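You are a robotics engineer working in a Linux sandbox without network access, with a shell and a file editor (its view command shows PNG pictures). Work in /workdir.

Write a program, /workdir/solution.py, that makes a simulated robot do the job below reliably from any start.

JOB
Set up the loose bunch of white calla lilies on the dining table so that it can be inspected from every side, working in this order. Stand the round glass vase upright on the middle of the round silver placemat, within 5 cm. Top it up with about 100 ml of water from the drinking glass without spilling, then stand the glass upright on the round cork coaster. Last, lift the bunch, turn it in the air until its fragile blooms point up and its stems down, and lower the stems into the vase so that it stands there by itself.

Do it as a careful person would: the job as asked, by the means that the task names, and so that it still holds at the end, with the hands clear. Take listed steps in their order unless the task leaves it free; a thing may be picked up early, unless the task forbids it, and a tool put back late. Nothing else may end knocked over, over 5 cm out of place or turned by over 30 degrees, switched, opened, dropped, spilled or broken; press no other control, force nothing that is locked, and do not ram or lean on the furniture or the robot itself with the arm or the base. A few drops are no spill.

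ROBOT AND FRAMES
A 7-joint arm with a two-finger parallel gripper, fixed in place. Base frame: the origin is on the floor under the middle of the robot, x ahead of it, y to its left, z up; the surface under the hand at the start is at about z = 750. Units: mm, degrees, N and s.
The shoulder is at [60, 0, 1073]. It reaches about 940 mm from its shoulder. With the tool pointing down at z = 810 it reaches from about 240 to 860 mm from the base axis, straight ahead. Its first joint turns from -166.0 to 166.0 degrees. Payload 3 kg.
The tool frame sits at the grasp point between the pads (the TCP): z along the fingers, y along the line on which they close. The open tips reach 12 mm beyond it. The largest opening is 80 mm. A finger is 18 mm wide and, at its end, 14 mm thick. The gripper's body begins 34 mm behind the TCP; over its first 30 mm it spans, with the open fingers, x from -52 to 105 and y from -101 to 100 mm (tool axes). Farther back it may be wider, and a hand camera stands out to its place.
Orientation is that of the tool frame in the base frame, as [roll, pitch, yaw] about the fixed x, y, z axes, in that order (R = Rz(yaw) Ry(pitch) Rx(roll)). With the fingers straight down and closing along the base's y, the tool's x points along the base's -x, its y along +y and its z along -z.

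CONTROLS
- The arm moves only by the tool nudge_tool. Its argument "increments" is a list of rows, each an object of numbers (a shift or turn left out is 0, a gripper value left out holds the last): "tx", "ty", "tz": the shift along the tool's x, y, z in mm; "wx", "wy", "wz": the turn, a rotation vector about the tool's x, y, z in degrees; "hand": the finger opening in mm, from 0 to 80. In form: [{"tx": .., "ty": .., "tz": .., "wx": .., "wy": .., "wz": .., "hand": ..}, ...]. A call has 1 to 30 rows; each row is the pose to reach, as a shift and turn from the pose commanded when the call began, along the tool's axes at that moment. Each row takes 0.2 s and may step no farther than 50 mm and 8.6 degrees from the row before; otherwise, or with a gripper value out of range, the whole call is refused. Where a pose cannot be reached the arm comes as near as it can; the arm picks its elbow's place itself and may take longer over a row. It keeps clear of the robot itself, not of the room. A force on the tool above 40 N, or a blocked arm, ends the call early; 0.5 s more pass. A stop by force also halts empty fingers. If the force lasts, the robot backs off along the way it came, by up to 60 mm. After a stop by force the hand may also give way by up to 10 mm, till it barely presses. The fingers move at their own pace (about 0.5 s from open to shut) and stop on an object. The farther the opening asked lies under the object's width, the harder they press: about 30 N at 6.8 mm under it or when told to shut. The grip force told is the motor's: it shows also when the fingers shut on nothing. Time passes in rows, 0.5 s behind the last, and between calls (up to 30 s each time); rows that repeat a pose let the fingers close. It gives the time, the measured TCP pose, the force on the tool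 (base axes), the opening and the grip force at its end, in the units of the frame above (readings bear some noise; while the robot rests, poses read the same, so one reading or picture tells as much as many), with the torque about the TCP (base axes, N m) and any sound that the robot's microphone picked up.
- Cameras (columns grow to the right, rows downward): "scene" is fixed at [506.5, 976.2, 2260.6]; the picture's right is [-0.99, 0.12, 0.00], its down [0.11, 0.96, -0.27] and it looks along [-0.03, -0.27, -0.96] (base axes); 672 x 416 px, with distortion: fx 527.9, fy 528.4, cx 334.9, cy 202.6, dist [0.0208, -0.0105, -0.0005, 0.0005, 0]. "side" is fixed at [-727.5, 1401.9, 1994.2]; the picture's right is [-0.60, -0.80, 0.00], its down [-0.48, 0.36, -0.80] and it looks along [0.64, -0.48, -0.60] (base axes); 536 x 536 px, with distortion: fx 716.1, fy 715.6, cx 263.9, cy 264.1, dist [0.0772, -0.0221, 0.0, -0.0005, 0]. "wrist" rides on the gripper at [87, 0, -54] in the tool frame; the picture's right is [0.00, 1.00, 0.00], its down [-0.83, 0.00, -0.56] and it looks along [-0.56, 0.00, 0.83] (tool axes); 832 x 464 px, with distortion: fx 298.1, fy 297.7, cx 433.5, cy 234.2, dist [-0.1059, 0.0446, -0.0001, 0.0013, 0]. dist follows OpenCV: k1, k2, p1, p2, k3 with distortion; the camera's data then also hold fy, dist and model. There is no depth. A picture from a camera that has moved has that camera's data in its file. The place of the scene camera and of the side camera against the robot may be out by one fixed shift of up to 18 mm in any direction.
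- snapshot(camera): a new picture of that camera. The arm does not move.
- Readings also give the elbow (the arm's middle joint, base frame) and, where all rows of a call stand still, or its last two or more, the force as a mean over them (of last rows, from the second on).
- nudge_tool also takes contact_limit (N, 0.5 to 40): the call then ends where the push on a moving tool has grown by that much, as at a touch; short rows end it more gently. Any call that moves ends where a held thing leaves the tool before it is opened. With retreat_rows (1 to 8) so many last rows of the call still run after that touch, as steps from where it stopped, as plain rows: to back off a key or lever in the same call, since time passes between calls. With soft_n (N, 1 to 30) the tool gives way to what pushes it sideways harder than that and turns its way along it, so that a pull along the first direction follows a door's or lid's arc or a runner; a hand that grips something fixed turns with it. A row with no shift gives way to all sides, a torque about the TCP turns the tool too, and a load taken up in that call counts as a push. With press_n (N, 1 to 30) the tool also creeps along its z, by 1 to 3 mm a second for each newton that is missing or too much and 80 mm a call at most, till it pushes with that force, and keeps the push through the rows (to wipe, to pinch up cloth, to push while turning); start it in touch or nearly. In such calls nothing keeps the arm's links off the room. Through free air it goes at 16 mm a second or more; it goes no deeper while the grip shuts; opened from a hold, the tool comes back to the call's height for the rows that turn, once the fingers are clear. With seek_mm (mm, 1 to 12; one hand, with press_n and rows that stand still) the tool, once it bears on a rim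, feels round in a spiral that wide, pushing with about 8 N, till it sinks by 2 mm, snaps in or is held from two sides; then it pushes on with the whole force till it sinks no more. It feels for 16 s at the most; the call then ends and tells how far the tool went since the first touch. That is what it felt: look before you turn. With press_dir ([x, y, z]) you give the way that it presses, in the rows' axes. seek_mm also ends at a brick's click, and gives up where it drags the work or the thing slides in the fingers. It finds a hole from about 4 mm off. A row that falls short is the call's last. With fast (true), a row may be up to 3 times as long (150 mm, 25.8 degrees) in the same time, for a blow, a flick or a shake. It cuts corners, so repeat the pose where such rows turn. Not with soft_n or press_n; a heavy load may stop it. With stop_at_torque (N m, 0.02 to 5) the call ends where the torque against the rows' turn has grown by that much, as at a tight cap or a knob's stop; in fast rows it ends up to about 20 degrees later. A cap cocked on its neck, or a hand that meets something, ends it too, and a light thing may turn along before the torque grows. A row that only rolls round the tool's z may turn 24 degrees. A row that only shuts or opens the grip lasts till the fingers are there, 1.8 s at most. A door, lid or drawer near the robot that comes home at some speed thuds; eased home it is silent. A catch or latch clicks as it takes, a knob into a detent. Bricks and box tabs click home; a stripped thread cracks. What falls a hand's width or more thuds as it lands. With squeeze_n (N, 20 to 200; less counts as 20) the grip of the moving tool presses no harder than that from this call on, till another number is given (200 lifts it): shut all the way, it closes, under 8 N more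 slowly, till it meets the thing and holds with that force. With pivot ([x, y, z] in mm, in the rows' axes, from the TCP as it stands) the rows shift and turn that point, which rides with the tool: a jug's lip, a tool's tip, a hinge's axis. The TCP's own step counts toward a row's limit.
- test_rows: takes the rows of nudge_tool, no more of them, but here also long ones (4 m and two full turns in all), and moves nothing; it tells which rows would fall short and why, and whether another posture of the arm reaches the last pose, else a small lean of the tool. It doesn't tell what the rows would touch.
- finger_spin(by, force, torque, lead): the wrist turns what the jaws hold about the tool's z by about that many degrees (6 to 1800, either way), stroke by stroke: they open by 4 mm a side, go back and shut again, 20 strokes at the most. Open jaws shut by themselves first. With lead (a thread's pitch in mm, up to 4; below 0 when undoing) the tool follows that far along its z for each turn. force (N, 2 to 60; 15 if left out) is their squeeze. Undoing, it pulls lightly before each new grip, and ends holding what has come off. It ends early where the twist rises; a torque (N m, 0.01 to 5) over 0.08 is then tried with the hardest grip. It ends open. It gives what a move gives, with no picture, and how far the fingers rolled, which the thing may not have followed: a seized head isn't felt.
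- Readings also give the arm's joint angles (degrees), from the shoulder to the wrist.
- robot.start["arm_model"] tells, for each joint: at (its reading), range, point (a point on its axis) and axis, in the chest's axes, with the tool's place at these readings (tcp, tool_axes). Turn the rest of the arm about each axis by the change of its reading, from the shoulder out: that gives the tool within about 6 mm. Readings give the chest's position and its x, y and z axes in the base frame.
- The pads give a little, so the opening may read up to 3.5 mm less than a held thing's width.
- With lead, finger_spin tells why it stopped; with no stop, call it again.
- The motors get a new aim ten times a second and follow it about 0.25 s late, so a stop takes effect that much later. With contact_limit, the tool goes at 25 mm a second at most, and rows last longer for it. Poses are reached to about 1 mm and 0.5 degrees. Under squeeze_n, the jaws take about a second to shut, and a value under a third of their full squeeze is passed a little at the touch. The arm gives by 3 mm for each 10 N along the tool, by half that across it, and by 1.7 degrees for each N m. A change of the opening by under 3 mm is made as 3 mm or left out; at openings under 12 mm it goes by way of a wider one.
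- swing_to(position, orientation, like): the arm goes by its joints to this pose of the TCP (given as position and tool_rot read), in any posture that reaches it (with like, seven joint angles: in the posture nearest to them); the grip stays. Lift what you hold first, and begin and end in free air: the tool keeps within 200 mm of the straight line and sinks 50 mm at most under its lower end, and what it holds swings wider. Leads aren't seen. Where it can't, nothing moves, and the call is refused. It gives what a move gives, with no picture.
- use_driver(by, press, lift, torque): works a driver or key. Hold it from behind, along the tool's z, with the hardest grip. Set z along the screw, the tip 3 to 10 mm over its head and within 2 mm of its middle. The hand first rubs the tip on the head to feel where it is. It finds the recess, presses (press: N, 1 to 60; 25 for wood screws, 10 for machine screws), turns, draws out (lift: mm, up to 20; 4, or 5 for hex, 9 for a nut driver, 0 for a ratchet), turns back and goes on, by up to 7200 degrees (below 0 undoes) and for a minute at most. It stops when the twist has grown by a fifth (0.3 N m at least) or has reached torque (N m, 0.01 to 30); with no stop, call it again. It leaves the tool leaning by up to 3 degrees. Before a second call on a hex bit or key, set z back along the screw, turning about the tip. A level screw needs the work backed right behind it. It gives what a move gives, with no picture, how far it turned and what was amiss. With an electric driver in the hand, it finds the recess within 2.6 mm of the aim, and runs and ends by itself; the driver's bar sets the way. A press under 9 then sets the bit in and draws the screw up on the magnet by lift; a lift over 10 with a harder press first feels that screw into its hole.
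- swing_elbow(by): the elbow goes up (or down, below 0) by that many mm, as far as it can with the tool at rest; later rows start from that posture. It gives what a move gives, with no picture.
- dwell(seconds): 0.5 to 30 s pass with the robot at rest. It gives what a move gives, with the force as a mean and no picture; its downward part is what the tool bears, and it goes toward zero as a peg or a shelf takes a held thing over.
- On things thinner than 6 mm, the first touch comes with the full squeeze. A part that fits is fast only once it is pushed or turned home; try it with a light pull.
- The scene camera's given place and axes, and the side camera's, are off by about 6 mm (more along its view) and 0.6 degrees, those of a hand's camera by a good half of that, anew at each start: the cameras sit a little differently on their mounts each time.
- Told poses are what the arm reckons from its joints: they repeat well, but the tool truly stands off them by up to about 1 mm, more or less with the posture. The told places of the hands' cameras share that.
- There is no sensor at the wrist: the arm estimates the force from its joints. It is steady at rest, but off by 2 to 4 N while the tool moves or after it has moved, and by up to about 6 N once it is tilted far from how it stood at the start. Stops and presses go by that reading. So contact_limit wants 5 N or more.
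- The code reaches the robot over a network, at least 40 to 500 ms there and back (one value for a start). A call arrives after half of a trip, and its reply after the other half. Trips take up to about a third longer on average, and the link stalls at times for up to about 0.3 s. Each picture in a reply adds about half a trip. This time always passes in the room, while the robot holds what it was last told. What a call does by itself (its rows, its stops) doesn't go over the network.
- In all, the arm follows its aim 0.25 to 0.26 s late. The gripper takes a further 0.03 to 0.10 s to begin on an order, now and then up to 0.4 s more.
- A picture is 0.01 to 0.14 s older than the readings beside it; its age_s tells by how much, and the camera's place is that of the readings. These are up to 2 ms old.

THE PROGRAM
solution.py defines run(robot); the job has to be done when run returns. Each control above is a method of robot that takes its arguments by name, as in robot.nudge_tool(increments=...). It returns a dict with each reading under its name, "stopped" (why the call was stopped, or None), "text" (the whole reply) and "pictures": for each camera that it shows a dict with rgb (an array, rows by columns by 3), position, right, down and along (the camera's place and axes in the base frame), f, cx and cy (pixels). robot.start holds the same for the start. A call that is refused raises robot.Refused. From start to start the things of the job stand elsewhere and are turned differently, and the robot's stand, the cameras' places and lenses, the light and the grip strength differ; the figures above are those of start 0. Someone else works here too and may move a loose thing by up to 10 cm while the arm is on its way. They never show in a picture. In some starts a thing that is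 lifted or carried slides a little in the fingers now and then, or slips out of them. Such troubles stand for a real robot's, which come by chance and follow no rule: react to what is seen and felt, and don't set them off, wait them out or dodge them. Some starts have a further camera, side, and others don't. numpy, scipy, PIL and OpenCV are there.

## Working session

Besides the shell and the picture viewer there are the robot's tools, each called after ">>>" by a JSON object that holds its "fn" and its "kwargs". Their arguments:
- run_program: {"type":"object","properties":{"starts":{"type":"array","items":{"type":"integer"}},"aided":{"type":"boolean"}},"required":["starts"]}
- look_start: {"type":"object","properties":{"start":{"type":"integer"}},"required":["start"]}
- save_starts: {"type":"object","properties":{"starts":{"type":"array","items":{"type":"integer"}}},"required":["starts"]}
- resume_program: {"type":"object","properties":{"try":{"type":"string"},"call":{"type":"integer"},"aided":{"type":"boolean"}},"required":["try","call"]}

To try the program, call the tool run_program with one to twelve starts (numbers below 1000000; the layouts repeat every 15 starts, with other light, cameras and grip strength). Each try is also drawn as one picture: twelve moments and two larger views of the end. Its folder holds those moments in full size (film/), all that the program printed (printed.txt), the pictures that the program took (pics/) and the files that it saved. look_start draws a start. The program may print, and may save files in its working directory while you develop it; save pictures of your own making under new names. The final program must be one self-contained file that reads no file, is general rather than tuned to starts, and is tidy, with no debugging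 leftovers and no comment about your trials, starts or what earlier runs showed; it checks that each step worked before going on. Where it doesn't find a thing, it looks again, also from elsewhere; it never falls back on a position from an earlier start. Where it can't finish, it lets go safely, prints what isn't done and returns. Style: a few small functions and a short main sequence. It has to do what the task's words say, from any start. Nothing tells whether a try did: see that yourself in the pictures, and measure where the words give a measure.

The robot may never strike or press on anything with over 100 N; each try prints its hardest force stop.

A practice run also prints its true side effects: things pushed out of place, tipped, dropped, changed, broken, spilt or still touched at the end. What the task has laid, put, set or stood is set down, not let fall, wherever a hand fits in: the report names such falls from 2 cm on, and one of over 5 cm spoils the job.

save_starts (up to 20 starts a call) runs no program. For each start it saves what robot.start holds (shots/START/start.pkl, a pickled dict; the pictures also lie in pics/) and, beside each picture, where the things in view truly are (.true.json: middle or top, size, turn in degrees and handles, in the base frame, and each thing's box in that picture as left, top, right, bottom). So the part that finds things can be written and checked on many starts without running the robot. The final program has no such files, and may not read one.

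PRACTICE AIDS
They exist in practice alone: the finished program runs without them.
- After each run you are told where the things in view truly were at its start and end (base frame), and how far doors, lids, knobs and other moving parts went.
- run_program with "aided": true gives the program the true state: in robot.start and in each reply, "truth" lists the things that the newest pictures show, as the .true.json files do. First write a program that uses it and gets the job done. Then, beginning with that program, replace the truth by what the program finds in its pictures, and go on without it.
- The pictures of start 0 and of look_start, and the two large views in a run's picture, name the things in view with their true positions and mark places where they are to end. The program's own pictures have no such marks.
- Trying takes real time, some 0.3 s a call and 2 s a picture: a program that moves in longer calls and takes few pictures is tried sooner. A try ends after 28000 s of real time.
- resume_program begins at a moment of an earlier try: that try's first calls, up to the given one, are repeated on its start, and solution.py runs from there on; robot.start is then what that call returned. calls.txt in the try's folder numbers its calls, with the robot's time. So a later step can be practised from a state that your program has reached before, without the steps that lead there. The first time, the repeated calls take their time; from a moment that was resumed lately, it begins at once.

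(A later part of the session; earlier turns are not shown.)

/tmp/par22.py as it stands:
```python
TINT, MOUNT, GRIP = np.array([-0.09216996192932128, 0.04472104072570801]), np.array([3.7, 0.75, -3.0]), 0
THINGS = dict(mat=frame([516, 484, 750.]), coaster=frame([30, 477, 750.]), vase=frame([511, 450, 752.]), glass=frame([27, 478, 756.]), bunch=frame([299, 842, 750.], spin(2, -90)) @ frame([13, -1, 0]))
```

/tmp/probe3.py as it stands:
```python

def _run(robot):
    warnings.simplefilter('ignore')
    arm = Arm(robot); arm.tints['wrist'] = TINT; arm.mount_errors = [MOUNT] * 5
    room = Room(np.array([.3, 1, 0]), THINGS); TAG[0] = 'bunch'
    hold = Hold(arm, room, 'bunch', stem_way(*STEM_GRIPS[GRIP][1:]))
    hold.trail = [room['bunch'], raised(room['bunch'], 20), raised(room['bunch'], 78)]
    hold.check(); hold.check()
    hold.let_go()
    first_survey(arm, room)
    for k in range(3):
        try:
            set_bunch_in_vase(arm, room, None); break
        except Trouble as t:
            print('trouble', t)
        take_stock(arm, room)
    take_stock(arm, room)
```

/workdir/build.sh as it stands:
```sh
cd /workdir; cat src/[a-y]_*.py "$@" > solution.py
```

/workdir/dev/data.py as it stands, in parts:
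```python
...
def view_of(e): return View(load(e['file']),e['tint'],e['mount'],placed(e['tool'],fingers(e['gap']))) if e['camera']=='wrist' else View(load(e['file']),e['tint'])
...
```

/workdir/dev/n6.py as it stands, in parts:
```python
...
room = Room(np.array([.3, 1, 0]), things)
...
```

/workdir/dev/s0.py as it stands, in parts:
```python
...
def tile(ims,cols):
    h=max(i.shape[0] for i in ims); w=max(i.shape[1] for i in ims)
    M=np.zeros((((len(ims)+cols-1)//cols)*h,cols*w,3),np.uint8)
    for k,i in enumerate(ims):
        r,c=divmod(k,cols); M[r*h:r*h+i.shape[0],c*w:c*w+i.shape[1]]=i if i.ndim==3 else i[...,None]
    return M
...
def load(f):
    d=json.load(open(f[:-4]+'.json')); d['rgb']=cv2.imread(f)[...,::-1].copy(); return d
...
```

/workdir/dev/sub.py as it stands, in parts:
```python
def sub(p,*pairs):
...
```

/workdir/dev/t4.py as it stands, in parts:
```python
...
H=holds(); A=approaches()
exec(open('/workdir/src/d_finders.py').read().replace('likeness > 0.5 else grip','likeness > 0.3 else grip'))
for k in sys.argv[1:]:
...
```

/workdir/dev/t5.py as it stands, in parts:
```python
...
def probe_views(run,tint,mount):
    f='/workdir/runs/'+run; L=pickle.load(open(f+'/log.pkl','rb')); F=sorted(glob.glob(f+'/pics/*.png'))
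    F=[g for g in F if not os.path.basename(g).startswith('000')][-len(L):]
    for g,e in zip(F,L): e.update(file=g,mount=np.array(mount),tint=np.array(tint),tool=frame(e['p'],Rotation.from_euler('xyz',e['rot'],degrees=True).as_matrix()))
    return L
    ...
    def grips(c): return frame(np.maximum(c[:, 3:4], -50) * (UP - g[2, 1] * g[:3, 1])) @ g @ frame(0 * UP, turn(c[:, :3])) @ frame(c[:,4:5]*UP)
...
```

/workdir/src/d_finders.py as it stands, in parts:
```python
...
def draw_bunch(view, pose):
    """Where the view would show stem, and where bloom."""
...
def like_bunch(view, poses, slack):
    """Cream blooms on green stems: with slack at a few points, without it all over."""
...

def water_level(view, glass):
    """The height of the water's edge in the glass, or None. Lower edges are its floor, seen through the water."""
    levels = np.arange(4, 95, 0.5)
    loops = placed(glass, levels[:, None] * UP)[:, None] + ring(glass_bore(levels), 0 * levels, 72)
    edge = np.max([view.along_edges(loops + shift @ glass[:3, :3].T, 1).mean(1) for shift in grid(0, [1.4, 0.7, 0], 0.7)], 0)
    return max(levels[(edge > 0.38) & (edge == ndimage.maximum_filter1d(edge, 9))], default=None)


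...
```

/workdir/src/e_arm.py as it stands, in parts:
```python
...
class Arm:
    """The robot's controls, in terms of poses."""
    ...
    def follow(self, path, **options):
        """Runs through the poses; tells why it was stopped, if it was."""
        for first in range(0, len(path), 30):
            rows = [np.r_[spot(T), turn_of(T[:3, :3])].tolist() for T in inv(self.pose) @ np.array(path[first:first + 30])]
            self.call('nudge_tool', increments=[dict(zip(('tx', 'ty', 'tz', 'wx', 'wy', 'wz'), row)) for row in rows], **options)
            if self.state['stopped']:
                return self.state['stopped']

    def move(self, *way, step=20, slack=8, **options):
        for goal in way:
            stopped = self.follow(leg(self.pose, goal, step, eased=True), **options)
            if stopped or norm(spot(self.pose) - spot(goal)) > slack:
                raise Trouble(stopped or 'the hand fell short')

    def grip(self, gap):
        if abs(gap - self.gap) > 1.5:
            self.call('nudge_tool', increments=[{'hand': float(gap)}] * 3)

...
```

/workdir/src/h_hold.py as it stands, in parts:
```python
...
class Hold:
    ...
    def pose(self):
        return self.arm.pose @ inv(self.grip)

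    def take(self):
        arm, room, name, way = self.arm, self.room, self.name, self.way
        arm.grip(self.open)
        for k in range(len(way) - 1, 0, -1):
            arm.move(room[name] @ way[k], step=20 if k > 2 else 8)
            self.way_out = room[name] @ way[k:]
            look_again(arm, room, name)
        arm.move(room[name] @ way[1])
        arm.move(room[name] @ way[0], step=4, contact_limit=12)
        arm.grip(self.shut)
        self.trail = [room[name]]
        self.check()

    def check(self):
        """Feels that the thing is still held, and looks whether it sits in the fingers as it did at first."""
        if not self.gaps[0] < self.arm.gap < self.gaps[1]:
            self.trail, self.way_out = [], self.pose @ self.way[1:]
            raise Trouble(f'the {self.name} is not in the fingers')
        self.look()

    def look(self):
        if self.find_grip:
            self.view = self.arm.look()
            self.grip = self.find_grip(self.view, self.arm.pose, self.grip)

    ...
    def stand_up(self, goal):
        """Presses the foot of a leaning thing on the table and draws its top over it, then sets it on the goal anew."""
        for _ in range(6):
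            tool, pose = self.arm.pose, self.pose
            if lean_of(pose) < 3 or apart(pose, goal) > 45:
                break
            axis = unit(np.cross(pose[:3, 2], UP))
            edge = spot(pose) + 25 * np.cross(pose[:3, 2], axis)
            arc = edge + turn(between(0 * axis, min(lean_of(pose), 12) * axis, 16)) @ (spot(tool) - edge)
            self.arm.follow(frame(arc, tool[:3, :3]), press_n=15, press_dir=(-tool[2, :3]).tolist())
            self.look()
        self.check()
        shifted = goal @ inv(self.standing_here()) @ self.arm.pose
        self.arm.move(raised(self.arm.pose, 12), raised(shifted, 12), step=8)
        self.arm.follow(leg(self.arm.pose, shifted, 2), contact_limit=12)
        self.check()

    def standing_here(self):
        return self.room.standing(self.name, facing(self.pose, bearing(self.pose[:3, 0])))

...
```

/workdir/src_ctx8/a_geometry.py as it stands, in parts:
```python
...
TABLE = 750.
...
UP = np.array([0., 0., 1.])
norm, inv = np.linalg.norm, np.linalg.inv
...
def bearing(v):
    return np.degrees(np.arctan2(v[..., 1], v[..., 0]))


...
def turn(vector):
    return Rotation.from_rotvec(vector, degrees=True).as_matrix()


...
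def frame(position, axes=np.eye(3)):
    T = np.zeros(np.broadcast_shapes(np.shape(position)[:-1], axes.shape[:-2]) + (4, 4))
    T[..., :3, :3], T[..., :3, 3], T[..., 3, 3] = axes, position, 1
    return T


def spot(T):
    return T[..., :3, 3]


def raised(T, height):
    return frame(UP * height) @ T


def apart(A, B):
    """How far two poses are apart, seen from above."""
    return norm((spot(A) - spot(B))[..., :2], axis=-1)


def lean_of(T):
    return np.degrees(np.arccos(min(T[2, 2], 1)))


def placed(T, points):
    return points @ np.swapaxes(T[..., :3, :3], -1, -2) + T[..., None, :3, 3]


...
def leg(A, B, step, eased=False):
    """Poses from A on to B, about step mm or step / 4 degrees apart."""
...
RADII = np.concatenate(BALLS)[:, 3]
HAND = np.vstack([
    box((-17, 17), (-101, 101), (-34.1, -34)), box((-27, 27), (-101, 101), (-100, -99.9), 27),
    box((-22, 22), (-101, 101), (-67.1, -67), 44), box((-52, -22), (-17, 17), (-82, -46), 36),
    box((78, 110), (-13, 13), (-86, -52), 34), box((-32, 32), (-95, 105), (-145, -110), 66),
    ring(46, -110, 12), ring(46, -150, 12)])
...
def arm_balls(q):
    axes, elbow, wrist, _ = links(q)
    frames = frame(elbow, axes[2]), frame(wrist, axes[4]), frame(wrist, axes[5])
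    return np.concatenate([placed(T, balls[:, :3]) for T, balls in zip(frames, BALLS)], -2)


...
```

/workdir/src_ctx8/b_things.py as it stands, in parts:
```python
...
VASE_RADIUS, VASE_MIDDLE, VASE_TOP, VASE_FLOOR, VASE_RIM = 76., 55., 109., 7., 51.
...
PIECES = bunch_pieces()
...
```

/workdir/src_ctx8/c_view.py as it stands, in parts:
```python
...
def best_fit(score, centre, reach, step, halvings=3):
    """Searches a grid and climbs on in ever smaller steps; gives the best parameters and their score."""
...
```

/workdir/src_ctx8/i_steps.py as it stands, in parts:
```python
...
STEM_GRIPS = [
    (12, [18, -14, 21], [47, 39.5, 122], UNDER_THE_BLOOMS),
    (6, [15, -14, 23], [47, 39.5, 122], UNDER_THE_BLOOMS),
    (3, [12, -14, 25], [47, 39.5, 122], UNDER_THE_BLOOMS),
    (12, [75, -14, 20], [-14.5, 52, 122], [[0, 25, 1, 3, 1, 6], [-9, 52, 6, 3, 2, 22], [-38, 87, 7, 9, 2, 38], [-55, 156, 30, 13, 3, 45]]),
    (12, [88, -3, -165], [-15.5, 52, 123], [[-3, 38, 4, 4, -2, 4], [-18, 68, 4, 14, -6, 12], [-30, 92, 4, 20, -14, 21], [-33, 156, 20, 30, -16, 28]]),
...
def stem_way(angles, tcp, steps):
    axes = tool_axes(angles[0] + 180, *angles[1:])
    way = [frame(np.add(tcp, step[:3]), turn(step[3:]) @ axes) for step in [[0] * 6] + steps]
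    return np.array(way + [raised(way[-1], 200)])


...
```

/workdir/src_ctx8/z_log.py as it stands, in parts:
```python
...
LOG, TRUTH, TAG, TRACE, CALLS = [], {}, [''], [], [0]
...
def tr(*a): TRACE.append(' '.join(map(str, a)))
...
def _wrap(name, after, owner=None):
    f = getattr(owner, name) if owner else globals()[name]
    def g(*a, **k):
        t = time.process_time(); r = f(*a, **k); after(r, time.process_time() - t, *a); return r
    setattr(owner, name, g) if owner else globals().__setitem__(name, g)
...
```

```bash
cd /workdir && sed -i 's/apart(pose, goal) > 45:/apart(pose, goal) > 90:/' src/h_hold.py && sed -i 's/^    first_survey(arm, room)$/    print(arm.gap, spot(arm.pose)); first_survey(arm, room)/' /tmp/probe3.py && cat >> /tmp/probe3.py <<'EOF'
def _lk(r, t, h):
    tr('      look', h.arm.gap, spot(h.arm.pose).round(), h.arm.state['force'], 'foot', spot(h.pose).round(), 'lean %.0f' % lean_of(h.pose), TRUTH['bunch']['tilt'], 'grip', spot(h.grip).round())
_wrap('look', _lk, Hold)
EOF
sh build.sh src/z_log.py /tmp/probe3.py /tmp/par22.py; tail -n 14 runs/049_start22/calls.txt
```

```text
215 419.2 s snapshot
216 427.8 s nudge_tool
217 428.2 s snapshot
218 430.1 s nudge_tool
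219 430.6 s snapshot
220 435.9 s nudge_tool
221 440.1 s nudge_tool
222 440.6 s snapshot
223 442.1 s snapshot
224 445.0 s nudge_tool
225 446.8 s nudge_tool
226 447.3 s snapshot
227 451.4 s swing_to
228 453.1 s swing_to
```

>>> {"fn": "resume_program", "kwargs": {"try": "043_start22", "call": 213, "aided": true}}

```text
start 22: the program crashed; ended at 478 s after 24 calls; force stops 0; side effects: none; picture: runs/050_start22/film.png
truly, at the start (base frame, mm): glass vase middle [210.0, 500.0, 805.0], turned -90.0 degrees; round placemat middle [516.0, 484.0, 751.0], turned -90.0 degrees; drinking glass middle [58.0, 333.0, 805.0], turned -18.0 degrees; cork coaster middle [30.0, 477.0, 753.0], turned -11.0 degrees; calla lily bunch middle [299.0, 842.0, 903.0], turned -90.0 degrees; glass vase top [210.0, 500.0, 757.0], turned -90.0 degrees
truly, at the end (base frame, mm): glass vase middle [517.0, 450.0, 806.0], turned -118.0 degrees; round placemat middle [521.0, 484.0, 751.0], turned -90.0 degrees; drinking glass middle [31.0, 478.0, 811.0], turned -25.0 degrees; cork coaster middle [30.0, 477.0, 753.0], turned -11.0 degrees; calla lily bunch middle [295.0, 815.0, 903.0], turned -101.0 degrees; glass vase top [517.0, 450.0, 759.0], turned -118.0 degrees; pen middle [-120.0, 535.0, 755.0], turned 12.0 degrees; escape key middle [707.0, 614.0, 766.0], slid to -0.0 (shut 0.0, open 2.0); notebook middle [-140.0, 680.0, 756.0], turned -170.0 degrees
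truly, parts that move: laptop lid turns from 0 (shut) to 105 (open) degrees: 101.6 at the start, 101.6 to 101.7 on the way, 101.7 at the end; escape key slides from 0 (shut) to 2 (open) mm: -0 at the start, -0 to -0 on the way, -0 at the end; dim key slides from 0 (shut) to 2 (open) mm: -0 at the start, -0 to -0 on the way, -0 at the end; clicker next button slides from 0 (shut) to 2 (open) mm: -0 at the start, -0 to -0 on the way, -0 at the end; clicker back button slides from 0 (shut) to 2 (open) mm: -0 at the start, -0 to -0 on the way, -0 at the end; bright key slides from 0 (shut) to 2 (open) mm: -0 at the start, -0 to -0 on the way, -0 at the end; mute key slides from 0 (shut) to 2 (open) mm: -0 at the start, -0 to -0 on the way, -0 at the end; grave key slides from 0 (shut) to 2 (open) mm: -0 at the start, -0 to -0 on the way, -0 at the end
STOP bunch 434.8 stopped in row 15: the held thing left the tool; the commanded pose is now the measured on [248. 879. 912.] [0.6, 0.6, -3.8]
STOP bunch 461.7 stopped in row 16: the arm was blocked (hand on something outside); the commanded pose is  [317. 760. 882.] [0.2, 1.2, -6.6]
MOVED vase [4. 0. 0.] in bunch t 461.7 tcp [317. 760. 882.] from [512.0, 449.0, 806.0] yaw -118.0 -118.0 pic 8
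MOVED mat [ 4. -1.  0.] in bunch t 461.7 tcp [317. 760. 882.] from [516.0, 484.0, 751.0] yaw -90.0 -90.0 pic 8
STOP bunch 464.6 stopped in row 3: the arm was blocked (hand on something outside); the commanded pose is n [318. 762. 882.] [-0.7, -2.3, -2.9]
Traceback (most recent call last):
  File "solution.py", line 1414, in run
    _run(Spy(robot)); print('water', WATER, 'slip', SLIP, 'pics', len(LOG))
    ~~~~^^^^^^^^^^^^
  File "solution.py", line 1425, in _run
    hold.let_go()
    ~~~~~~~~~~~^^
  File "solution.py", line 1056, in let_go
    self.arm.move(*self.way_out, step=10, slack=60)
    ~~~~~~~~~~~~~^^^^^^^^^^^^^^^^^^^^^^^^^^^^^^^^^^
  File "solution.py", line 659, in move
    raise Trouble(stopped or 'the hand fell short')
<run_path>.Trouble: the hand fell short
```

```bash
cd /workdir && grep -v "refine\|locate\|held" runs/050_start22/trace.txt | cut -c1-190
```

```text
      look 15.7 [336. 783. 951.] [-0.4, 0.2, -7.7] foot [397. 724. 826.] lean 59 57 grip [ 45.  45. 138.]
      look 15.7 [336. 783. 951.] [-0.4, 0.2, -7.7] foot [397. 724. 826.] lean 59 57 grip [ 45.  45. 138.]
      look 12.6 [238. 879. 930.] [1.4, 0.2, -8.3] foot [288. 828. 793.] lean 52 51 grip [ 43.  46. 141.]
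      look 12.6 [247. 880. 935.] [-1.6, -0.3, -7.8] foot [297. 829. 798.] lean 52 51 grip [ 43.  46. 141.]
      look 0.0 [272. 860. 903.] [-2.6, 3.3, 13.6] foot [268. 828. 753.] lean 34 38 grip [ 43.  46. 141.]
      look 0.0 [286. 826. 899.] [0.9, -0.8, 12.7] foot [262. 830. 747.] lean 19 24 grip [ 43.  46. 141.]
      look 0.0 [294. 794. 893.] [0.4, -2.9, 14.5] foot [275. 826. 744.] lean 10 11 grip [ 43.  46. 141.]
      look 0.0 [307. 772. 883.] [-2.3, -4.3, 15.3] foot [288. 804. 733.] lean 10 1 grip [ 43.  46. 141.]
STOP bunch 461.7 stopped in row 16: the arm was blocked (hand on something outside); the commanded pose is  [317. 760. 882.] [0.2, 1.2, -6.6]
MOVED vase [4. 0. 0.] in bunch t 461.7 tcp [317. 760. 882.] from [512.0, 449.0, 806.0] yaw -118.0 -118.0 pic 8
MOVED mat [ 4. -1.  0.] in bunch t 461.7 tcp [317. 760. 882.] from [516.0, 484.0, 751.0] yaw -90.0 -90.0 pic 8
      look 0.0 [317. 760. 882.] [0.2, 1.2, -6.6] foot [298. 796. 733.] lean 9 1 grip [ 43.  46. 141.]
STOP bunch 464.6 stopped in row 3: the arm was blocked (hand on something outside); the commanded pose is n [318. 762. 882.] [-0.7, -2.3, -2.9]
      look 0.0 [318. 762. 882.] [-0.7, -2.3, -2.9] foot [300. 798. 733.] lean 9 1 grip [ 43.  46. 141.]
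```

```bash
cd /workdir && export OMP_NUM_THREADS=1 OPENBLAS_NUM_THREADS=1 && cat > dev/t7.py <<'EOF'
exec(open('/workdir/dev/t5.py').read().rsplit("if __name__",1)[0])
def grip_on_bunch(view, tool, grip):
    def slid(changes):
        return frame(np.maximum(changes[:, 3:], 0) * (UP - grip[2, 1] * grip[:3, 1])) @ grip @ frame(0 * UP, turn(changes[:, :3]))
    def loose(changes):
        return grip @ frame(changes[:, 3:], turn(changes[:, :3]))
    def fit(grips, *search):
        change, likeness = best_fit(lambda changes: like_bunch(view, tool @ inv(grips(changes)), 0) - 0.002 * np.abs(changes[:, 3:]).sum(1), *search)
        return likeness, grips(change[None])[0]
    a = fit(slid, [0, 16, 0, 12], [0, 40, 0, 12], [4, 4, 4, 4], 2); b = fit(loose, 0, [24, 24, 24, 0, 0, 0], [8, 8, 8, 4, 4, 4], 2)
    print('%.2f %.2f'%(a[0],b[0]),end=' ')
    return a[1] if a[0] > b[0] - 0.05 else b[1]
for run,n in (('048_start22',6),('050_start22',10)):
  L=probe_views(run,[-0.0922,0.0447],[3.7,0.75,-3.0]); g=stem_way(*STEM_GRIPS[0][1:])[0]; ims=[]
  for e in L[:n]:
    v=view_of(e); t=time.time(); g=grip_on_bunch(v,e['tool'],g); pose=e['tool']@inv(g); T=e['truth']['bunch']
    print('%.2f'%like_bunch(v,pose[None],0)[0],e['gap'],'tcp',spot(g).round(),'lean %.0f'%lean_of(pose),T['tilt'],'err',(placed(pose,np.array([[-13,1,153]]))[0]-T['centre']).round(),'foot',spot(pose).round(),'%.1fs'%(time.time()-t))
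    im=cv2.resize(v.rgb[...,::-1],(416,232)); d=draw_bunch(v,pose)
    for k,col in enumerate([(0,0,255),(255,0,0)]): im[cv2.morphologyEx(d[...,k],cv2.MORPH_GRADIENT,np.ones((2,2)))>0]=col
    ims.append(im)
cv2.imwrite('/workdir/pics/tile.png',tile(ims[3:9],3))
EOF
python3 dev/t7.py
```

```text
0.70 0.68 0.73 15.7 tcp [ 45.  45. 138.] lean 59 57 err [-0. -1. -0.] foot [397. 724. 826.] 3.0s
0.73 0.74 0.73 15.7 tcp [ 44.  45. 139.] lean 57 57 err [-1. -2.  0.] foot [394. 725. 823.] 0.9s
0.73 0.73 0.73 15.7 tcp [ 44.  45. 139.] lean 54 53 err [-2. -2.  0.] foot [297. 829. 798.] 0.9s
0.72 0.72 0.72 15.4 tcp [ 44.  45. 139.] lean 54 53 err [-2. -2. -0.] foot [298. 825. 803.] 1.4s
0.27 0.60 0.60 10.4 tcp [ 42.  45. 137.] lean 40 40 err [-3. -2.  2.] foot [255. 808. 772.] 2.1s
0.61 0.61 0.61 9.2 tcp [ 42.  45. 137.] lean 32 31 err [-2. -1. -1.] foot [256. 804. 766.] 2.8s
0.70 0.69 0.73 15.7 tcp [ 45.  45. 138.] lean 59 57 err [-0. -1. -0.] foot [397. 724. 826.] 2.9s
0.74 0.74 0.74 15.7 tcp [ 45.  45. 138.] lean 59 57 err [-0. -1. -0.] foot [397. 724. 826.] 0.9s
0.71 0.71 0.72 12.6 tcp [ 43.  46. 141.] lean 52 51 err [-3. -2. -2.] foot [288. 828. 793.] 1.9s
0.72 0.72 0.72 12.6 tcp [ 43.  46. 141.] lean 52 51 err [-3. -2. -2.] foot [297. 829. 798.] 0.9s
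0.52 0.59 0.62 0.0 tcp [ 36.  40. 135.] lean 37 38 err [-4.  2. -3.] foot [273. 819. 764.] 3.4s
0.54 0.63 0.65 0.0 tcp [ 33.  39. 130.] lean 26 24 err [-4. -0. -3.] foot [277. 809. 761.] 2.3s
0.47 0.47 0.48 0.0 tcp [ 32.  39. 131.] lean 14 11 err [-3.  0. -2.] foot [283. 808. 754.] 2.6s
0.31 0.32 0.32 0.0 tcp [ 32.  40. 133.] lean 1 1 err [-3.  0.  1.] foot [276. 816. 750.] 2.3s
0.32 0.32 0.32 0.0 tcp [ 31.  40. 134.] lean 2 1 err [-4.  0.  0.] foot [286. 807. 750.] 2.0s
0.32 0.33 0.32 0.0 tcp [ 31.  41. 136.] lean 0 1 err [-4.  1. -4.] foot [288. 803. 746.] 2.8s
```

View /workdir/pics/tile.png

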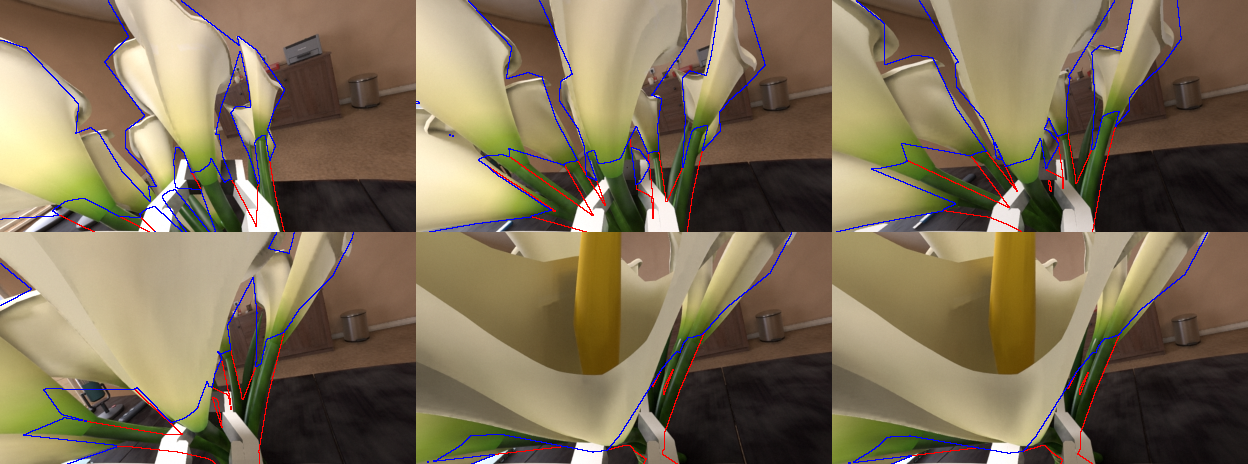

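```bash
cd /workdir && export OMP_NUM_THREADS=1 OPENBLAS_NUM_THREADS=1 && python3 - <<'EOF'
exec(open('/workdir/dev/sub.py').read())
sub('d_finders.py',
(("def grip_on_bunch","def water_level"),'''def grip_on_bunch(view, tool, grip):
    """The grip that the view shows on the bunch. Since it had that one it may have swung and slid down, or worse."""
    def slid_down(changes):
        return frame(np.maximum(changes[:, 3:], 0) * (UP - grip[2, 1] * grip[:3, 1])) @ grip @ frame(0 * UP, turn(changes[:, :3]))

    def anyhow(changes):
        return grip @ frame(changes[:, 3:], turn(changes[:, :3]))

    def fit(grips, *search):
        change, likeness = best_fit(lambda c: like_bunch(view, tool @ inv(grips(c)), 0) - 0.002 * np.abs(c[:, 3:]).sum(1), *search, 2)
        return likeness, grips(change[None])[0]

    likeness, found = fit(slid_down, [0, 16, 0, 12], [0, 40, 0, 12], [4, 4, 4, 4])
    if likeness < 0.6:
        other = fit(anyhow, 0, [24, 24, 24, 0, 0, 0], [8, 8, 8, 4, 4, 4])
        likeness, found = other if other[0] > likeness + 0.05 else (likeness, found)
    return found if likeness > 0.25 else grip


'''))
sub('h_hold.py',
("""            tool, pose = self.arm.pose, self.pose
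            if lean_of(pose) < 3""","""            tool, pose = self.arm.pose, self.pose
            if lean_of(pose) < 3"""),
(("            arc = edge +","        self.check()\n        shifted"),"""            drawn = edge + turn(min(lean_of(pose), 12) * axis) @ (spot(tool) - edge)
            self.arm.follow(leg(tool, frame(drawn, (goal @ self.way[0])[:3, :3]), 2), press_n=15, press_dir=(-tool[2, :3]).tolist())
            self.look()
        if lean_of(self.pose) < 5:
            self.arm.grip(self.open)
            self.arm.move(self.standing_here() @ self.way[0], step=4)
            self.arm.grip(self.shut)
            self.grip = self.way[0]
"""),
("then sets it on the goal anew.","then takes it anew and sets it on the goal."))
EOF
sed -n '/def put_down/,/def let_go/p' src/h_hold.py; sh build.sh src/z_log.py /tmp/probe3.py /tmp/par22.py
```

```text
    def put_down(self, goal):
        """Lowers the thing until it stands."""
        for pose in leg(raised(goal, self.pose[2, 3] - goal[2, 3]), goal, 36)[:-1]:
            self.trail.append(pose)
            self.bring(pose)
        self.trail.append(goal)
        above = self.tool_for(goal)
        down = raised(above, goal[2, 3] - (above @ inv(self.grip))[2, 3] - 2)
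        self.arm.follow(path_along([self.arm.pose, above, down], 2)[1:], contact_limit=12)
        if self.arm.pose[2, 3] > above[2, 3] + 4:
            self.arm.follow(leg(self.arm.pose, down, 1.5), contact_limit=12)
        if self.arm.pose[2, 3] > above[2, 3] + 18:
            raise Trouble(f'something is in the way of the {self.name}')
        for _ in range(4):
            if apart(goal, self.room['vase']) > VASE_RIM and lean_of(self.pose) > 5:
                self.stand_up(goal)
        self.room.things[self.name], self.trail, self.way_out = goal, [], goal @ self.way[1:]

    def stand_up(self, goal):
        """Presses the foot of a leaning thing on the table and draws its top over it, then takes it anew and sets it on the goal."""
        for _ in range(6):
            tool, pose = self.arm.pose, self.pose
            if lean_of(pose) < 3 or apart(pose, goal) > 90:
                break
            axis = unit(np.cross(pose[:3, 2], UP))
            edge = spot(pose) + 25 * np.cross(pose[:3, 2], axis)
            drawn = edge + turn(min(lean_of(pose), 12) * axis) @ (spot(tool) - edge)
            self.arm.follow(leg(tool, frame(drawn, (goal @ self.way[0])[:3, :3]), 2), press_n=15, press_dir=(-tool[2, :3]).tolist())
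            self.look()
        if lean_of(self.pose) < 5:
            self.arm.grip(self.open)
            self.arm.move(self.standing_here() @ self.way[0], step=4)
            self.arm.grip(self.shut)
            self.grip = self.way[0]
        self.check()
        shifted = goal @ inv(self.standing_here()) @ self.arm.pose
        self.arm.move(raised(self.arm.pose, 12), raised(shifted, 12), step=8)
        self.arm.follow(leg(self.arm.pose, shifted, 2), contact_limit=12)
        self.check()

    def standing_here(self):
        return self.room.standing(self.name, facing(self.pose, bearing(self.pose[:3, 0])))

    def let_go(self):
```

>>> {"fn": "resume_program", "kwargs": {"try": "043_start22", "call": 213, "aided": true}}

```text
start 22: the program crashed; ended at 534 s after 48 calls; force stops 1, the hardest at 41 N; side effects: lilies is still touched; lilies does not stay where it was left; picture: runs/051_start22/film.png
truly, at the start (base frame, mm): glass vase middle [210.0, 500.0, 805.0], turned -90.0 degrees; round placemat middle [516.0, 484.0, 751.0], turned -90.0 degrees; drinking glass middle [58.0, 333.0, 805.0], turned -18.0 degrees; cork coaster middle [30.0, 477.0, 753.0], turned -11.0 degrees; calla lily bunch middle [299.0, 842.0, 903.0], turned -90.0 degrees; glass vase top [210.0, 500.0, 757.0], turned -90.0 degrees
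truly, at the end (base frame, mm): glass vase middle [512.0, 449.0, 806.0], turned -118.0 degrees; round placemat middle [516.0, 484.0, 751.0], turned -90.0 degrees; drinking glass middle [31.0, 478.0, 811.0], turned -25.0 degrees; cork coaster middle [30.0, 477.0, 753.0], turned -11.0 degrees; calla lily bunch middle [-32.0, 500.0, 1003.0], turned -22.0 degrees; glass vase top [512.0, 449.0, 759.0], turned -118.0 degrees; dial middle [-140.0, 310.0, 798.0], turned to 0.0 degrees (shut 0.0, open 355.0); pen middle [-120.0, 535.0, 755.0], turned 12.0 degrees; mobile phone middle [-150.0, 425.0, 754.0], turned -159.0 degrees; notebook middle [-140.0, 680.0, 756.0], turned -170.0 degrees; water jug middle [-370.0, 370.0, 855.0], turned 110.0 degrees
truly, parts that move: laptop lid turns from 0 (shut) to 105 (open) degrees: 101.6 at the start, 101.6 to 101.6 on the way, 101.6 at the end; escape key slides from 0 (shut) to 2 (open) mm: -0 at the start, -0 to -0 on the way, -0 at the end; dim key slides from 0 (shut) to 2 (open) mm: -0 at the start, -0 to -0 on the way, -0 at the end; clicker next button slides from 0 (shut) to 2 (open) mm: -0 at the start, -0 to -0 on the way, -0 at the end; clicker back button slides from 0 (shut) to 2 (open) mm: -0 at the start, -0 to -0 on the way, -0 at the end; dial turns from 0 (shut) to 355 (open) degrees: 0 at the start, 0 to 0 on the way, 0 at the end; grave key slides from 0 (shut) to 2 (open) mm: -0 at the start, -0 to -0 on the way, -0 at the end; tab key slides from 0 (shut) to 2 (open) mm: -0 at the start, -0 to -0 on the way, -0 at the end
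STOP bunch 433.1 stopped in row 12: the held thing left the tool; the commanded pose is now the measured on [241. 881. 916.] [0.3, 0.0, -3.7]
STOP bunch 473.4 stopped in row 16: the force on the tool passed its limit at 41 N (the readings are from a [281. 769. 890.] [1.2, 1.4, -4.9]
25.5 [282.1 769.2 891. ]
Traceback (most recent call last):
  File "solution.py", line 1425, in run
    _run(Spy(robot)); print('water', WATER, 'slip', SLIP, 'pics', len(LOG))
    ~~~~^^^^^^^^^^^^
  File "solution.py", line 1437, in _run
    print(arm.gap, spot(arm.pose)); first_survey(arm, room)
                                    ~~~~~~~~~~~~^^^^^^^^^^^
  File "solution.py", line 929, in first_survey
    survey(arm, room, 'mat', 'coaster', 'vase', 'glass')
    ~~~~~~^^^^^^^^^^^^^^^^^^^^^^^^^^^^^^^^^^^^^^^^^^^^^^
  File "solution.py", line 1400, in g
    t = time.process_time(); r = f(*a, **k); after(r, time.process_time() - t, *a); return r
                                 ~^^^^^^^^^
  File "solution.py", line 912, in survey
    raise Trouble(f'the {missing[0]} is not to be seen standing anywhere')
<run_path>.Trouble: the mat is not to be seen standing anywhere
```

```bash
cd /workdir && grep -v "refine\|locate\|held\|again" runs/051_start22/trace.txt | cut -c1-190
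```

```text
      look 15.7 [336. 783. 951.] [-0.4, 0.2, -7.7] foot [397. 724. 826.] lean 59 57 grip [ 45.  45. 138.]
      look 15.7 [336. 783. 951.] [-0.4, 0.2, -7.7] foot [394. 725. 823.] lean 57 57 grip [ 44.  45. 139.]
      look 10.6 [241. 879. 931.] [2.2, 1.2, -5.3] foot [300. 830. 798.] lean 54 53 grip [ 44.  46. 140.]
      look 9.2 [240. 875. 936.] [1.3, 0.5, -7.4] foot [297. 822. 803.] lean 54 53 grip [ 43.  46. 141.]
STOP bunch 435.8 stopped in row 8: the force on the tool changed by as much as was asked; the commanded pos [242. 881. 912.] [1.4, -1.0, -2.2]
      look 0.0 [264. 861. 902.] [-0.7, 5.1, 12.7] foot [265. 813. 768.] lean 40 39 grip [ 35.  38. 133.]
      look 0.0 [273. 829. 900.] [2.2, 1.9, 15.7] foot [266. 806. 760.] lean 29 27 grip [ 35.  38. 133.]
      look 0.0 [281. 797. 895.] [0.6, -1.5, 14.3] foot [272. 815. 754.] lean 13 14 grip [ 35.  38. 133.]
      look 0.0 [288. 772. 886.] [-2.3, 7.8, 14.4] foot [271. 821. 753.] lean 1 3 grip [ 35.  38. 133.]
STOP bunch 473.4 stopped in row 16: the force on the tool passed its limit at 41 N (the readings are from a [281. 769. 890.] [1.2, 1.4, -4.9]
```

```bash
cd /workdir && sed -n 218,234p runs/051_start22/calls.txt; cat > /tmp/probe4.py <<'EOF'

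def _run(robot):
    arm = Arm(robot); arm.tints['wrist'] = TINT; arm.mount_errors = [MOUNT] * 5; TAG[0] = 'bunch'
    arm.look(); arm.look('scene')
    try: arm.look('side')
    except Exception as e: print(e)
    print(arm.gap, arm.pose.round(2), arm.joints, TRUTH['bunch'], arm.state['force'])
    print('balls low', (arm_balls(arm.joints)[:, 2] - RADII - TABLE).round(), 'hand low', (placed(arm.pose, HAND)[:, 2] - TABLE).min())
    for k in range(4):
        print(arm.follow(leg(arm.pose, raised(arm.pose, -3), 1), contact_limit=10), spot(arm.pose).round(1), arm.state['force'], arm.state['moment'])
    arm.look()
EOF
sh build.sh src/z_log.py /tmp/probe4.py /tmp/par22.py
```

```text
218 428.5 s nudge_tool
219 429.1 s snapshot
220 433.1 s nudge_tool
221 435.8 s nudge_tool
222 440.4 s nudge_tool
223 440.9 s snapshot
224 448.5 s nudge_tool
225 448.9 s snapshot
226 455.7 s nudge_tool
227 456.3 s snapshot
228 464.0 s nudge_tool
229 464.5 s snapshot
230 469.2 s nudge_tool
231 473.4 s nudge_tool
232 475.1 s nudge_tool
233 475.6 s snapshot
234 478.4 s swing_to
```

>>> {"fn": "resume_program", "kwargs": {"try": "051_start22", "call": 230, "aided": true}}

```text
start 22: the program ran to its end; ended at 478 s after 8 calls; force stops 0; side effects: lilies is still touched; picture: runs/052_start22/film.png
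truly, at the start (base frame, mm): glass vase middle [210.0, 500.0, 805.0], turned -90.0 degrees; round placemat middle [516.0, 484.0, 751.0], turned -90.0 degrees; drinking glass middle [58.0, 333.0, 805.0], turned -18.0 degrees; cork coaster middle [30.0, 477.0, 753.0], turned -11.0 degrees; calla lily bunch middle [299.0, 842.0, 903.0], turned -90.0 degrees; glass vase top [210.0, 500.0, 757.0], turned -90.0 degrees
truly, at the end (base frame, mm): glass vase middle [512.0, 449.0, 806.0], turned -118.0 degrees; round placemat middle [516.0, 484.0, 751.0], turned -90.0 degrees; drinking glass middle [31.0, 478.0, 811.0], turned -25.0 degrees; cork coaster middle [30.0, 477.0, 753.0], turned -11.0 degrees; calla lily bunch middle [222.0, 828.0, 880.0], turned -96.0 degrees; glass vase top [512.0, 449.0, 759.0], turned -118.0 degrees; notebook middle [-140.0, 680.0, 756.0], turned -170.0 degrees; USB stick middle [-150.0, 850.0, 754.0], turned -90.0 degrees; laptop lid middle [721.0, 755.0, 872.0], turned to 101.6 degrees (shut 0.0, open 105.0)
truly, parts that move: laptop lid turns from 0 (shut) to 105 (open) degrees: 101.6 at the start, 101.6 to 101.6 on the way, 101.6 at the end; escape key slides from 0 (shut) to 2 (open) mm: -0 at the start, -0 to -0 on the way, -0 at the end; dim key slides from 0 (shut) to 2 (open) mm: -0 at the start, -0 to -0 on the way, -0 at the end; clicker next button slides from 0 (shut) to 2 (open) mm: -0 at the start, -0 to -0 on the way, -0 at the end; clicker back button slides from 0 (shut) to 2 (open) mm: -0 at the start, -0 to -0 on the way, -0 at the end
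27.4 [[  0.42   0.85  -0.31 273.7 ]
 [ -0.12   0.39   0.91 784.9 ]
 [  0.9   -0.35   0.26 890.3 ]
 [  0.     0.     0.     1.  ]] [ 42.4  66.1  32.8  80.  116.2  61.2  36.9] {'name': 'calla lily bunch', 'centre': [224.0, 827.0, 882.0], 'size': [415.0, 293.0, 311.0], 'yaw': -96.0, 'tilt': 41, 'foot_top_z': [628.0, 1135.0]} [-3.0, 3.7, 8.3]
balls low [389. 361. 332. 300. 330. 359. 341. 300. 259. 262. 240. 217. 190. 116.
 126. 137.  26.  36.  45.  54.  81.] hand low 36.52456068696745
None [273.7 785.4 890.3] [-3.9, 1.5, 14.6] [0.52, -0.01, 0.09]
None [273.1 785.3 890.2] [-4.2, 1.2, 20.2] [0.29, -0.06, 0.09]
None [272.8 785.5 890. ] [-5.3, 0.8, 23.8] [0.21, 0.02, 0.1]
None [272.3 786.  889.6] [-6.5, 0.1, 28.5] [0.18, 0.01, 0.03]
water [] slip {} pics 4
```

```bash
cd /workdir && ls runs/052_start22/pics; python3 - <<'EOF'
import cv2,glob,numpy as np
F=sorted(glob.glob('/workdir/runs/052_start22/pics/*.png'))
F=[f for f in F if '/000_' not in f][-4:]
ims=[cv2.imread(f) for f in F]
h=max(i.shape[0] for i in ims); w=max(i.shape[1] for i in ims)
M=np.zeros((2*h,2*w,3),np.uint8)
for k,i in enumerate(ims): M[k//2*h:k//2*h+i.shape[0],k%2*w:k%2*w+i.shape[1]]=i
cv2.imwrite('/workdir/pics/tile.png',M)
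EOF
```

```text
274_wrist.json
274_wrist.png
275_scene.json
275_scene.png
276_side.json
276_side.png
281_wrist.json
281_wrist.png
```

View /workdir/pics/tile.png

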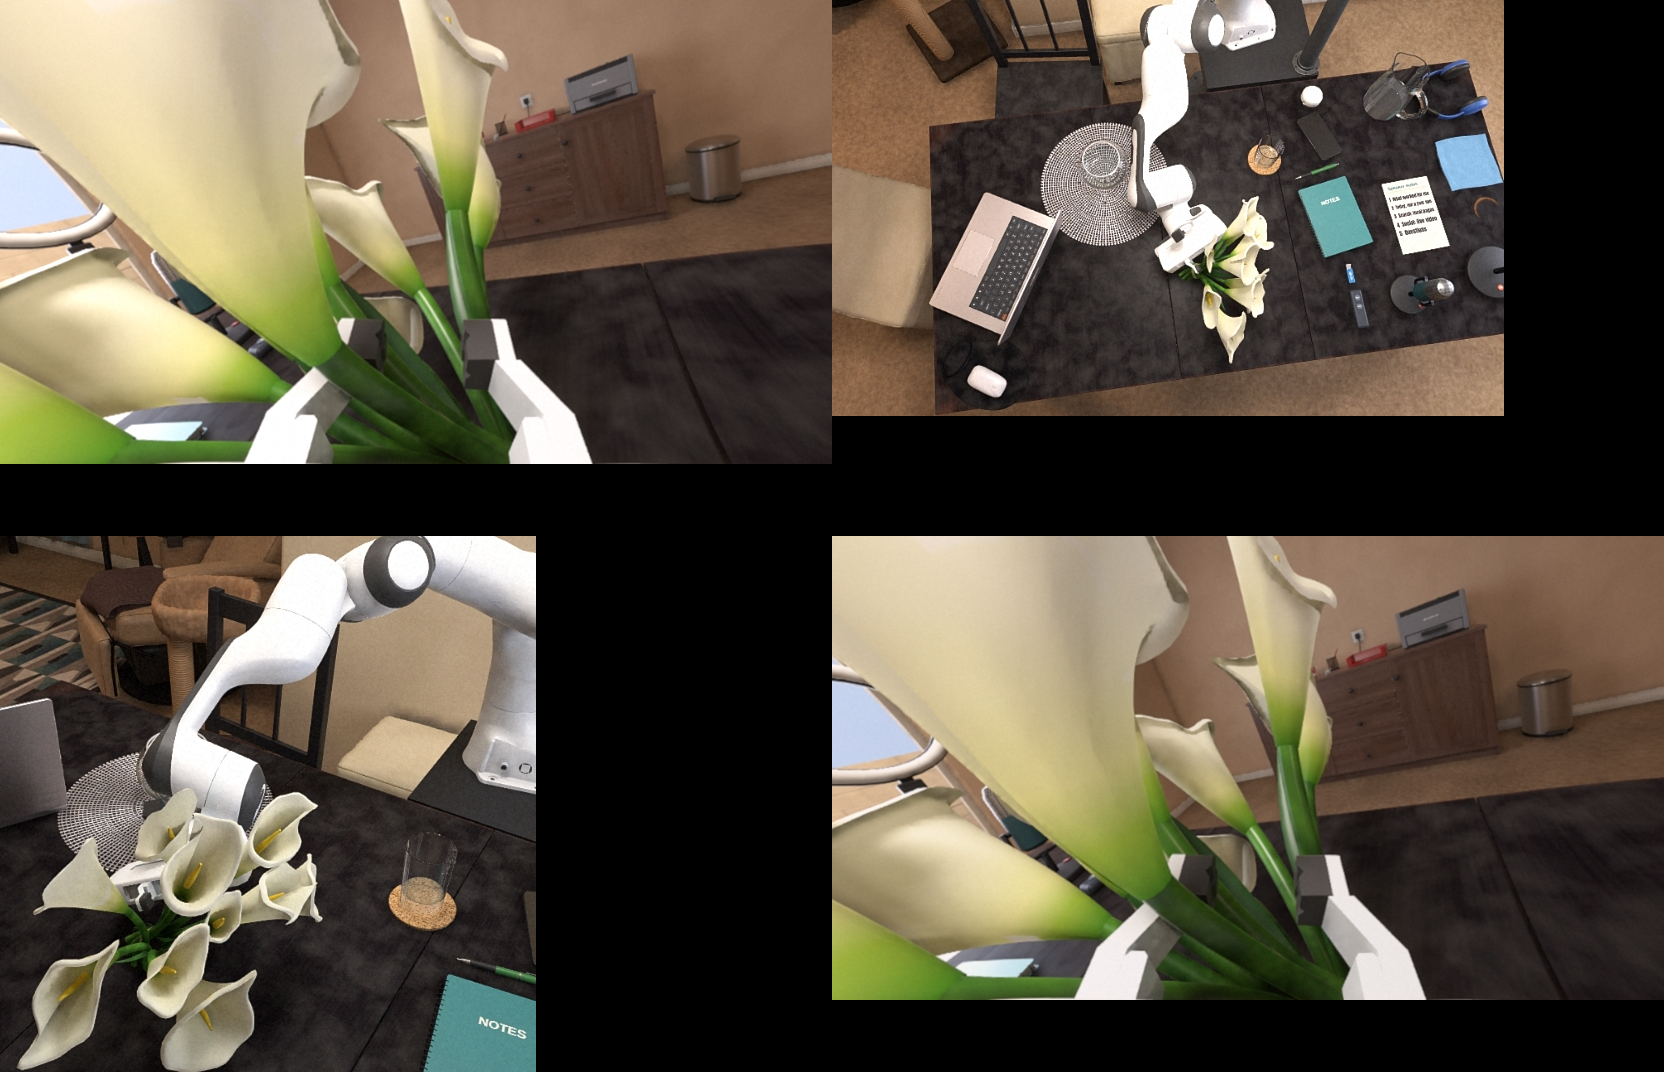

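```bash
cd /workdir && python3 - <<'EOF'
exec(open('/workdir/dev/sub.py').read())
sub('h_hold.py',
(("        if lean_of(self.pose) < 5:\n","        self.check()\n        shifted"),"""        self.arm.move(raised(self.arm.pose, 1))
        self.look()
        if lean_of(self.pose) < 5:
            self.arm.grip(17)
            self.look()
            self.arm.move(self.standing_here() @ self.way[0], step=4, contact_limit=12)
            self.arm.grip(self.shut)
            self.grip = self.way[0]
"""),
("if apart(goal, self.room['vase']) > VASE_RIM and lean_of(self.pose) > 5:","if self.name == 'bunch' and apart(goal, self.room['vase']) > VASE_RIM and lean_of(self.pose) > 5:"))
EOF
sed -i 's/^    hold.check(); hold.check()$/    hold.check(); hold.way_out = room["bunch"] @ hold.way[1:]/' /tmp/probe3.py
sh build.sh src/z_log.py /tmp/probe3.py /tmp/par22.py
```

```text
(no output)
```

>>> {"fn": "resume_program", "kwargs": {"try": "043_start22", "call": 213, "aided": true}}

```text
start 22: the program crashed; ended at 471 s after 19 calls; force stops 0; side effects: none; picture: runs/053_start22/film.png
truly, at the start (base frame, mm): glass vase middle [210.0, 500.0, 805.0], turned -90.0 degrees; round placemat middle [516.0, 484.0, 751.0], turned -90.0 degrees; drinking glass middle [58.0, 333.0, 805.0], turned -18.0 degrees; cork coaster middle [30.0, 477.0, 753.0], turned -11.0 degrees; calla lily bunch middle [299.0, 842.0, 903.0], turned -90.0 degrees; glass vase top [210.0, 500.0, 757.0], turned -90.0 degrees
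truly, at the end (base frame, mm): glass vase middle [512.0, 449.0, 806.0], turned -118.0 degrees; round placemat middle [516.0, 484.0, 751.0], turned -90.0 degrees; drinking glass middle [31.0, 478.0, 811.0], turned -25.0 degrees; cork coaster middle [30.0, 477.0, 753.0], turned -11.0 degrees; calla lily bunch middle [276.0, 869.0, 863.0], turned -132.0 degrees; glass vase top [512.0, 449.0, 759.0], turned -118.0 degrees
truly, parts that move: laptop lid turns from 0 (shut) to 105 (open) degrees: 101.6 at the start, 101.6 to 101.6 on the way, 101.6 at the end; escape key slides from 0 (shut) to 2 (open) mm: -0 at the start, -0 to -0 on the way, -0 at the end; dim key slides from 0 (shut) to 2 (open) mm: -0 at the start, -0 to -0 on the way, -0 at the end; clicker next button slides from 0 (shut) to 2 (open) mm: -0 at the start, -0 to -0 on the way, -0 at the end; clicker back button slides from 0 (shut) to 2 (open) mm: -0 at the start, -0 to -0 on the way, -0 at the end
STOP bunch 444.5 stopped in row 12: the held thing left the tool; the commanded pose is now the measured on [274. 840. 901.] [0.0, -0.3, -4.4]
Traceback (most recent call last):
  File "solution.py", line 1428, in run
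    _run(Spy(robot)); print('water', WATER, 'slip', SLIP, 'pics', len(LOG))
    ~~~~^^^^^^^^^^^^
  File "solution.py", line 1439, in _run
    hold.let_go()
    ~~~~~~~~~~~^^
  File "solution.py", line 1070, in let_go
    self.arm.move(*self.way_out, step=10, slack=60)
    ~~~~~~~~~~~~~^^^^^^^^^^^^^^^^^^^^^^^^^^^^^^^^^^
  File "solution.py", line 665, in move
    raise Trouble(stopped or 'the hand fell short')
<run_path>.Trouble: the hand fell short
```

```bash
cd /workdir && grep -v "refine\|locate\|held\|again" runs/053_start22/trace.txt | cut -c1-190
```

```text
      look 15.7 [336. 783. 951.] [-0.4, 0.2, -7.7] foot [397. 724. 826.] lean 59 57 grip [ 45.  45. 138.]
      look 15.7 [239. 879. 930.] [1.2, -1.6, -4.9] foot [296. 831. 798.] lean 54 53 grip [ 45.  45. 138.]
      look 15.4 [242. 876. 933.] [0.4, -0.9, -6.8] foot [297. 827. 801.] lean 54 54 grip [ 45.  45. 138.]
STOP bunch 432.9 stopped in row 17: the force on the tool changed by as much as was asked; the commanded po [243. 879. 911.] [2.0, 0.0, -1.0]
      look 10.4 [268. 860. 911.] [-1.4, 3.5, 10.9] foot [253. 810. 768.] lean 39 40 grip [ 45.  45. 138.]
      look 0.0 [274. 840. 901.] [0.0, -0.3, -4.4] foot [253. 769. 764.] lean 49 50 grip [ 44.  46. 142.]
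      look 0.0 [276. 811. 895.] [0.4, 8.6, 14.8] foot [259. 737. 771.] lean 50 49 grip [ 38.  38. 136.]
      look 0.0 [276. 810. 896.] [0.9, 8.6, 12.9] foot [259. 736. 771.] lean 50 49 grip [ 38.  38. 136.]
```

```bash
cd /workdir && export OMP_NUM_THREADS=1 OPENBLAS_NUM_THREADS=1 && cat > dev/u1.py <<'EOF'
exec(open('/workdir/dev/data.py').read())
from scipy.spatial import ConvexHull
P=PIECES.reshape(-1,3); H=ConvexHull(P)
seen=[]
for s,eq in zip(H.simplices,H.equations):
    if P[s][:,2].min()<10 and P[s][:,2].max()>100:
        n=eq[:3]; tilt=np.degrees(np.arccos(-n[2])); a=P[s]; area=norm(np.cross(a[1]-a[0],a[2]-a[0]))/2
        c=np.array([-13,1,153]); h=-(c@n+eq[3])
        com=np.array([0,0,130.]); hc=-(com@n+eq[3]); foot=com+hc*n
        w=np.linalg.lstsq(np.vstack([a.T,np.ones(3)]),np.r_[foot,1],rcond=None)[0]
        seen.append((round(float(bearing(n))),round(tilt),round(h),round(area),w.round(2).tolist(),round(-eq[3])))
for s in sorted(seen): print(s)
for r in ('048_start22','053_start22','049_start22','043_start22','044_start22','037_start22','038_start22'):
    try:
        L=pickle.load(open('/workdir/runs/%s/log.pkl'%r,'rb')); print(r,len(L),[ (k,e['truth']['bunch']['centre'],e['truth']['bunch']['tilt'],e['truth']['bunch']['yaw']) for k,e in enumerate(L) if 'bunch' in e['truth']][-1])
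    except Exception as e: print(r,e)
EOF
python3 dev/u1.py
```

```text
(-178, 44, 112, 6729, [0.17, 0.55, 0.28], 10)
(-162, 47, 111, 16301, [0.12, 0.66, 0.23], 15)
(-150, 45, 117, 592, [-3.71, 0.4, 4.32], 17)
(-120, 47, 123, 5343, [0.62, 0.14, 0.24], 22)
(-90, 49, 122, 1748, [-1.3, 0.43, 1.87], 21)
(-81, 52, 119, 19708, [0.18, 0.29, 0.52], 23)
(-61, 43, 135, 1666, [-1.29, 0.33, 1.96], 19)
(-32, 40, 142, 5959, [0.73, 0.1, 0.17], 17)
(-30, 40, 142, 764, [-0.39, 1.14, 0.26], 17)
(-27, 40, 142, 1269, [1.01, -0.26, 0.25], 17)
(6, 43, 138, 1597, [2.49, -1.8, 0.31], 18)
(30, 55, 118, 601, [-12.15, 12.67, 0.48], 22)
(34, 58, 113, 1547, [5.26, -4.79, 0.52], 22)
(38, 61, 106, 24198, [0.59, 0.35, 0.07], 24)
(62, 64, 100, 3638, [0.67, -0.38, 0.71], 27)
(69, 65, 97, 7920, [0.56, 0.34, 0.1], 27)
(82, 64, 94, 2546, [0.45, 0.1, 0.45], 26)
(86, 64, 93, 5778, [0.55, 0.07, 0.38], 27)
(90, 64, 93, 820, [-1.91, 2.51, 0.4], 27)
(90, 64, 93, 12022, [0.61, 0.56, -0.16], 27)
(131, 56, 104, 18977, [0.65, 0.3, 0.05], 26)
(150, 48, 113, 819, [2.63, -1.93, 0.3], 20)
048_start22 19 (18, [26.0, 807.0, 862.0], 160, -65.0)
053_start22 7 (6, [259.0, 861.0, 863.0], 49, -116.0)
049_start22 7 (6, [241.0, 905.0, 863.0], 50, -108.0)
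043_start22 194 (193, [269.0, 879.0, 863.0], 50, -128.0)
044_start22 49 (48, [41.0, 675.0, 866.0], 129, -52.0)
037_start22 [Errno 2] No such file or directory: '/workdir/runs/037_start22/log.pkl'
038_start22 [Errno 2] No such file or directory: '/workdir/runs/038_start22/log.pkl'
```

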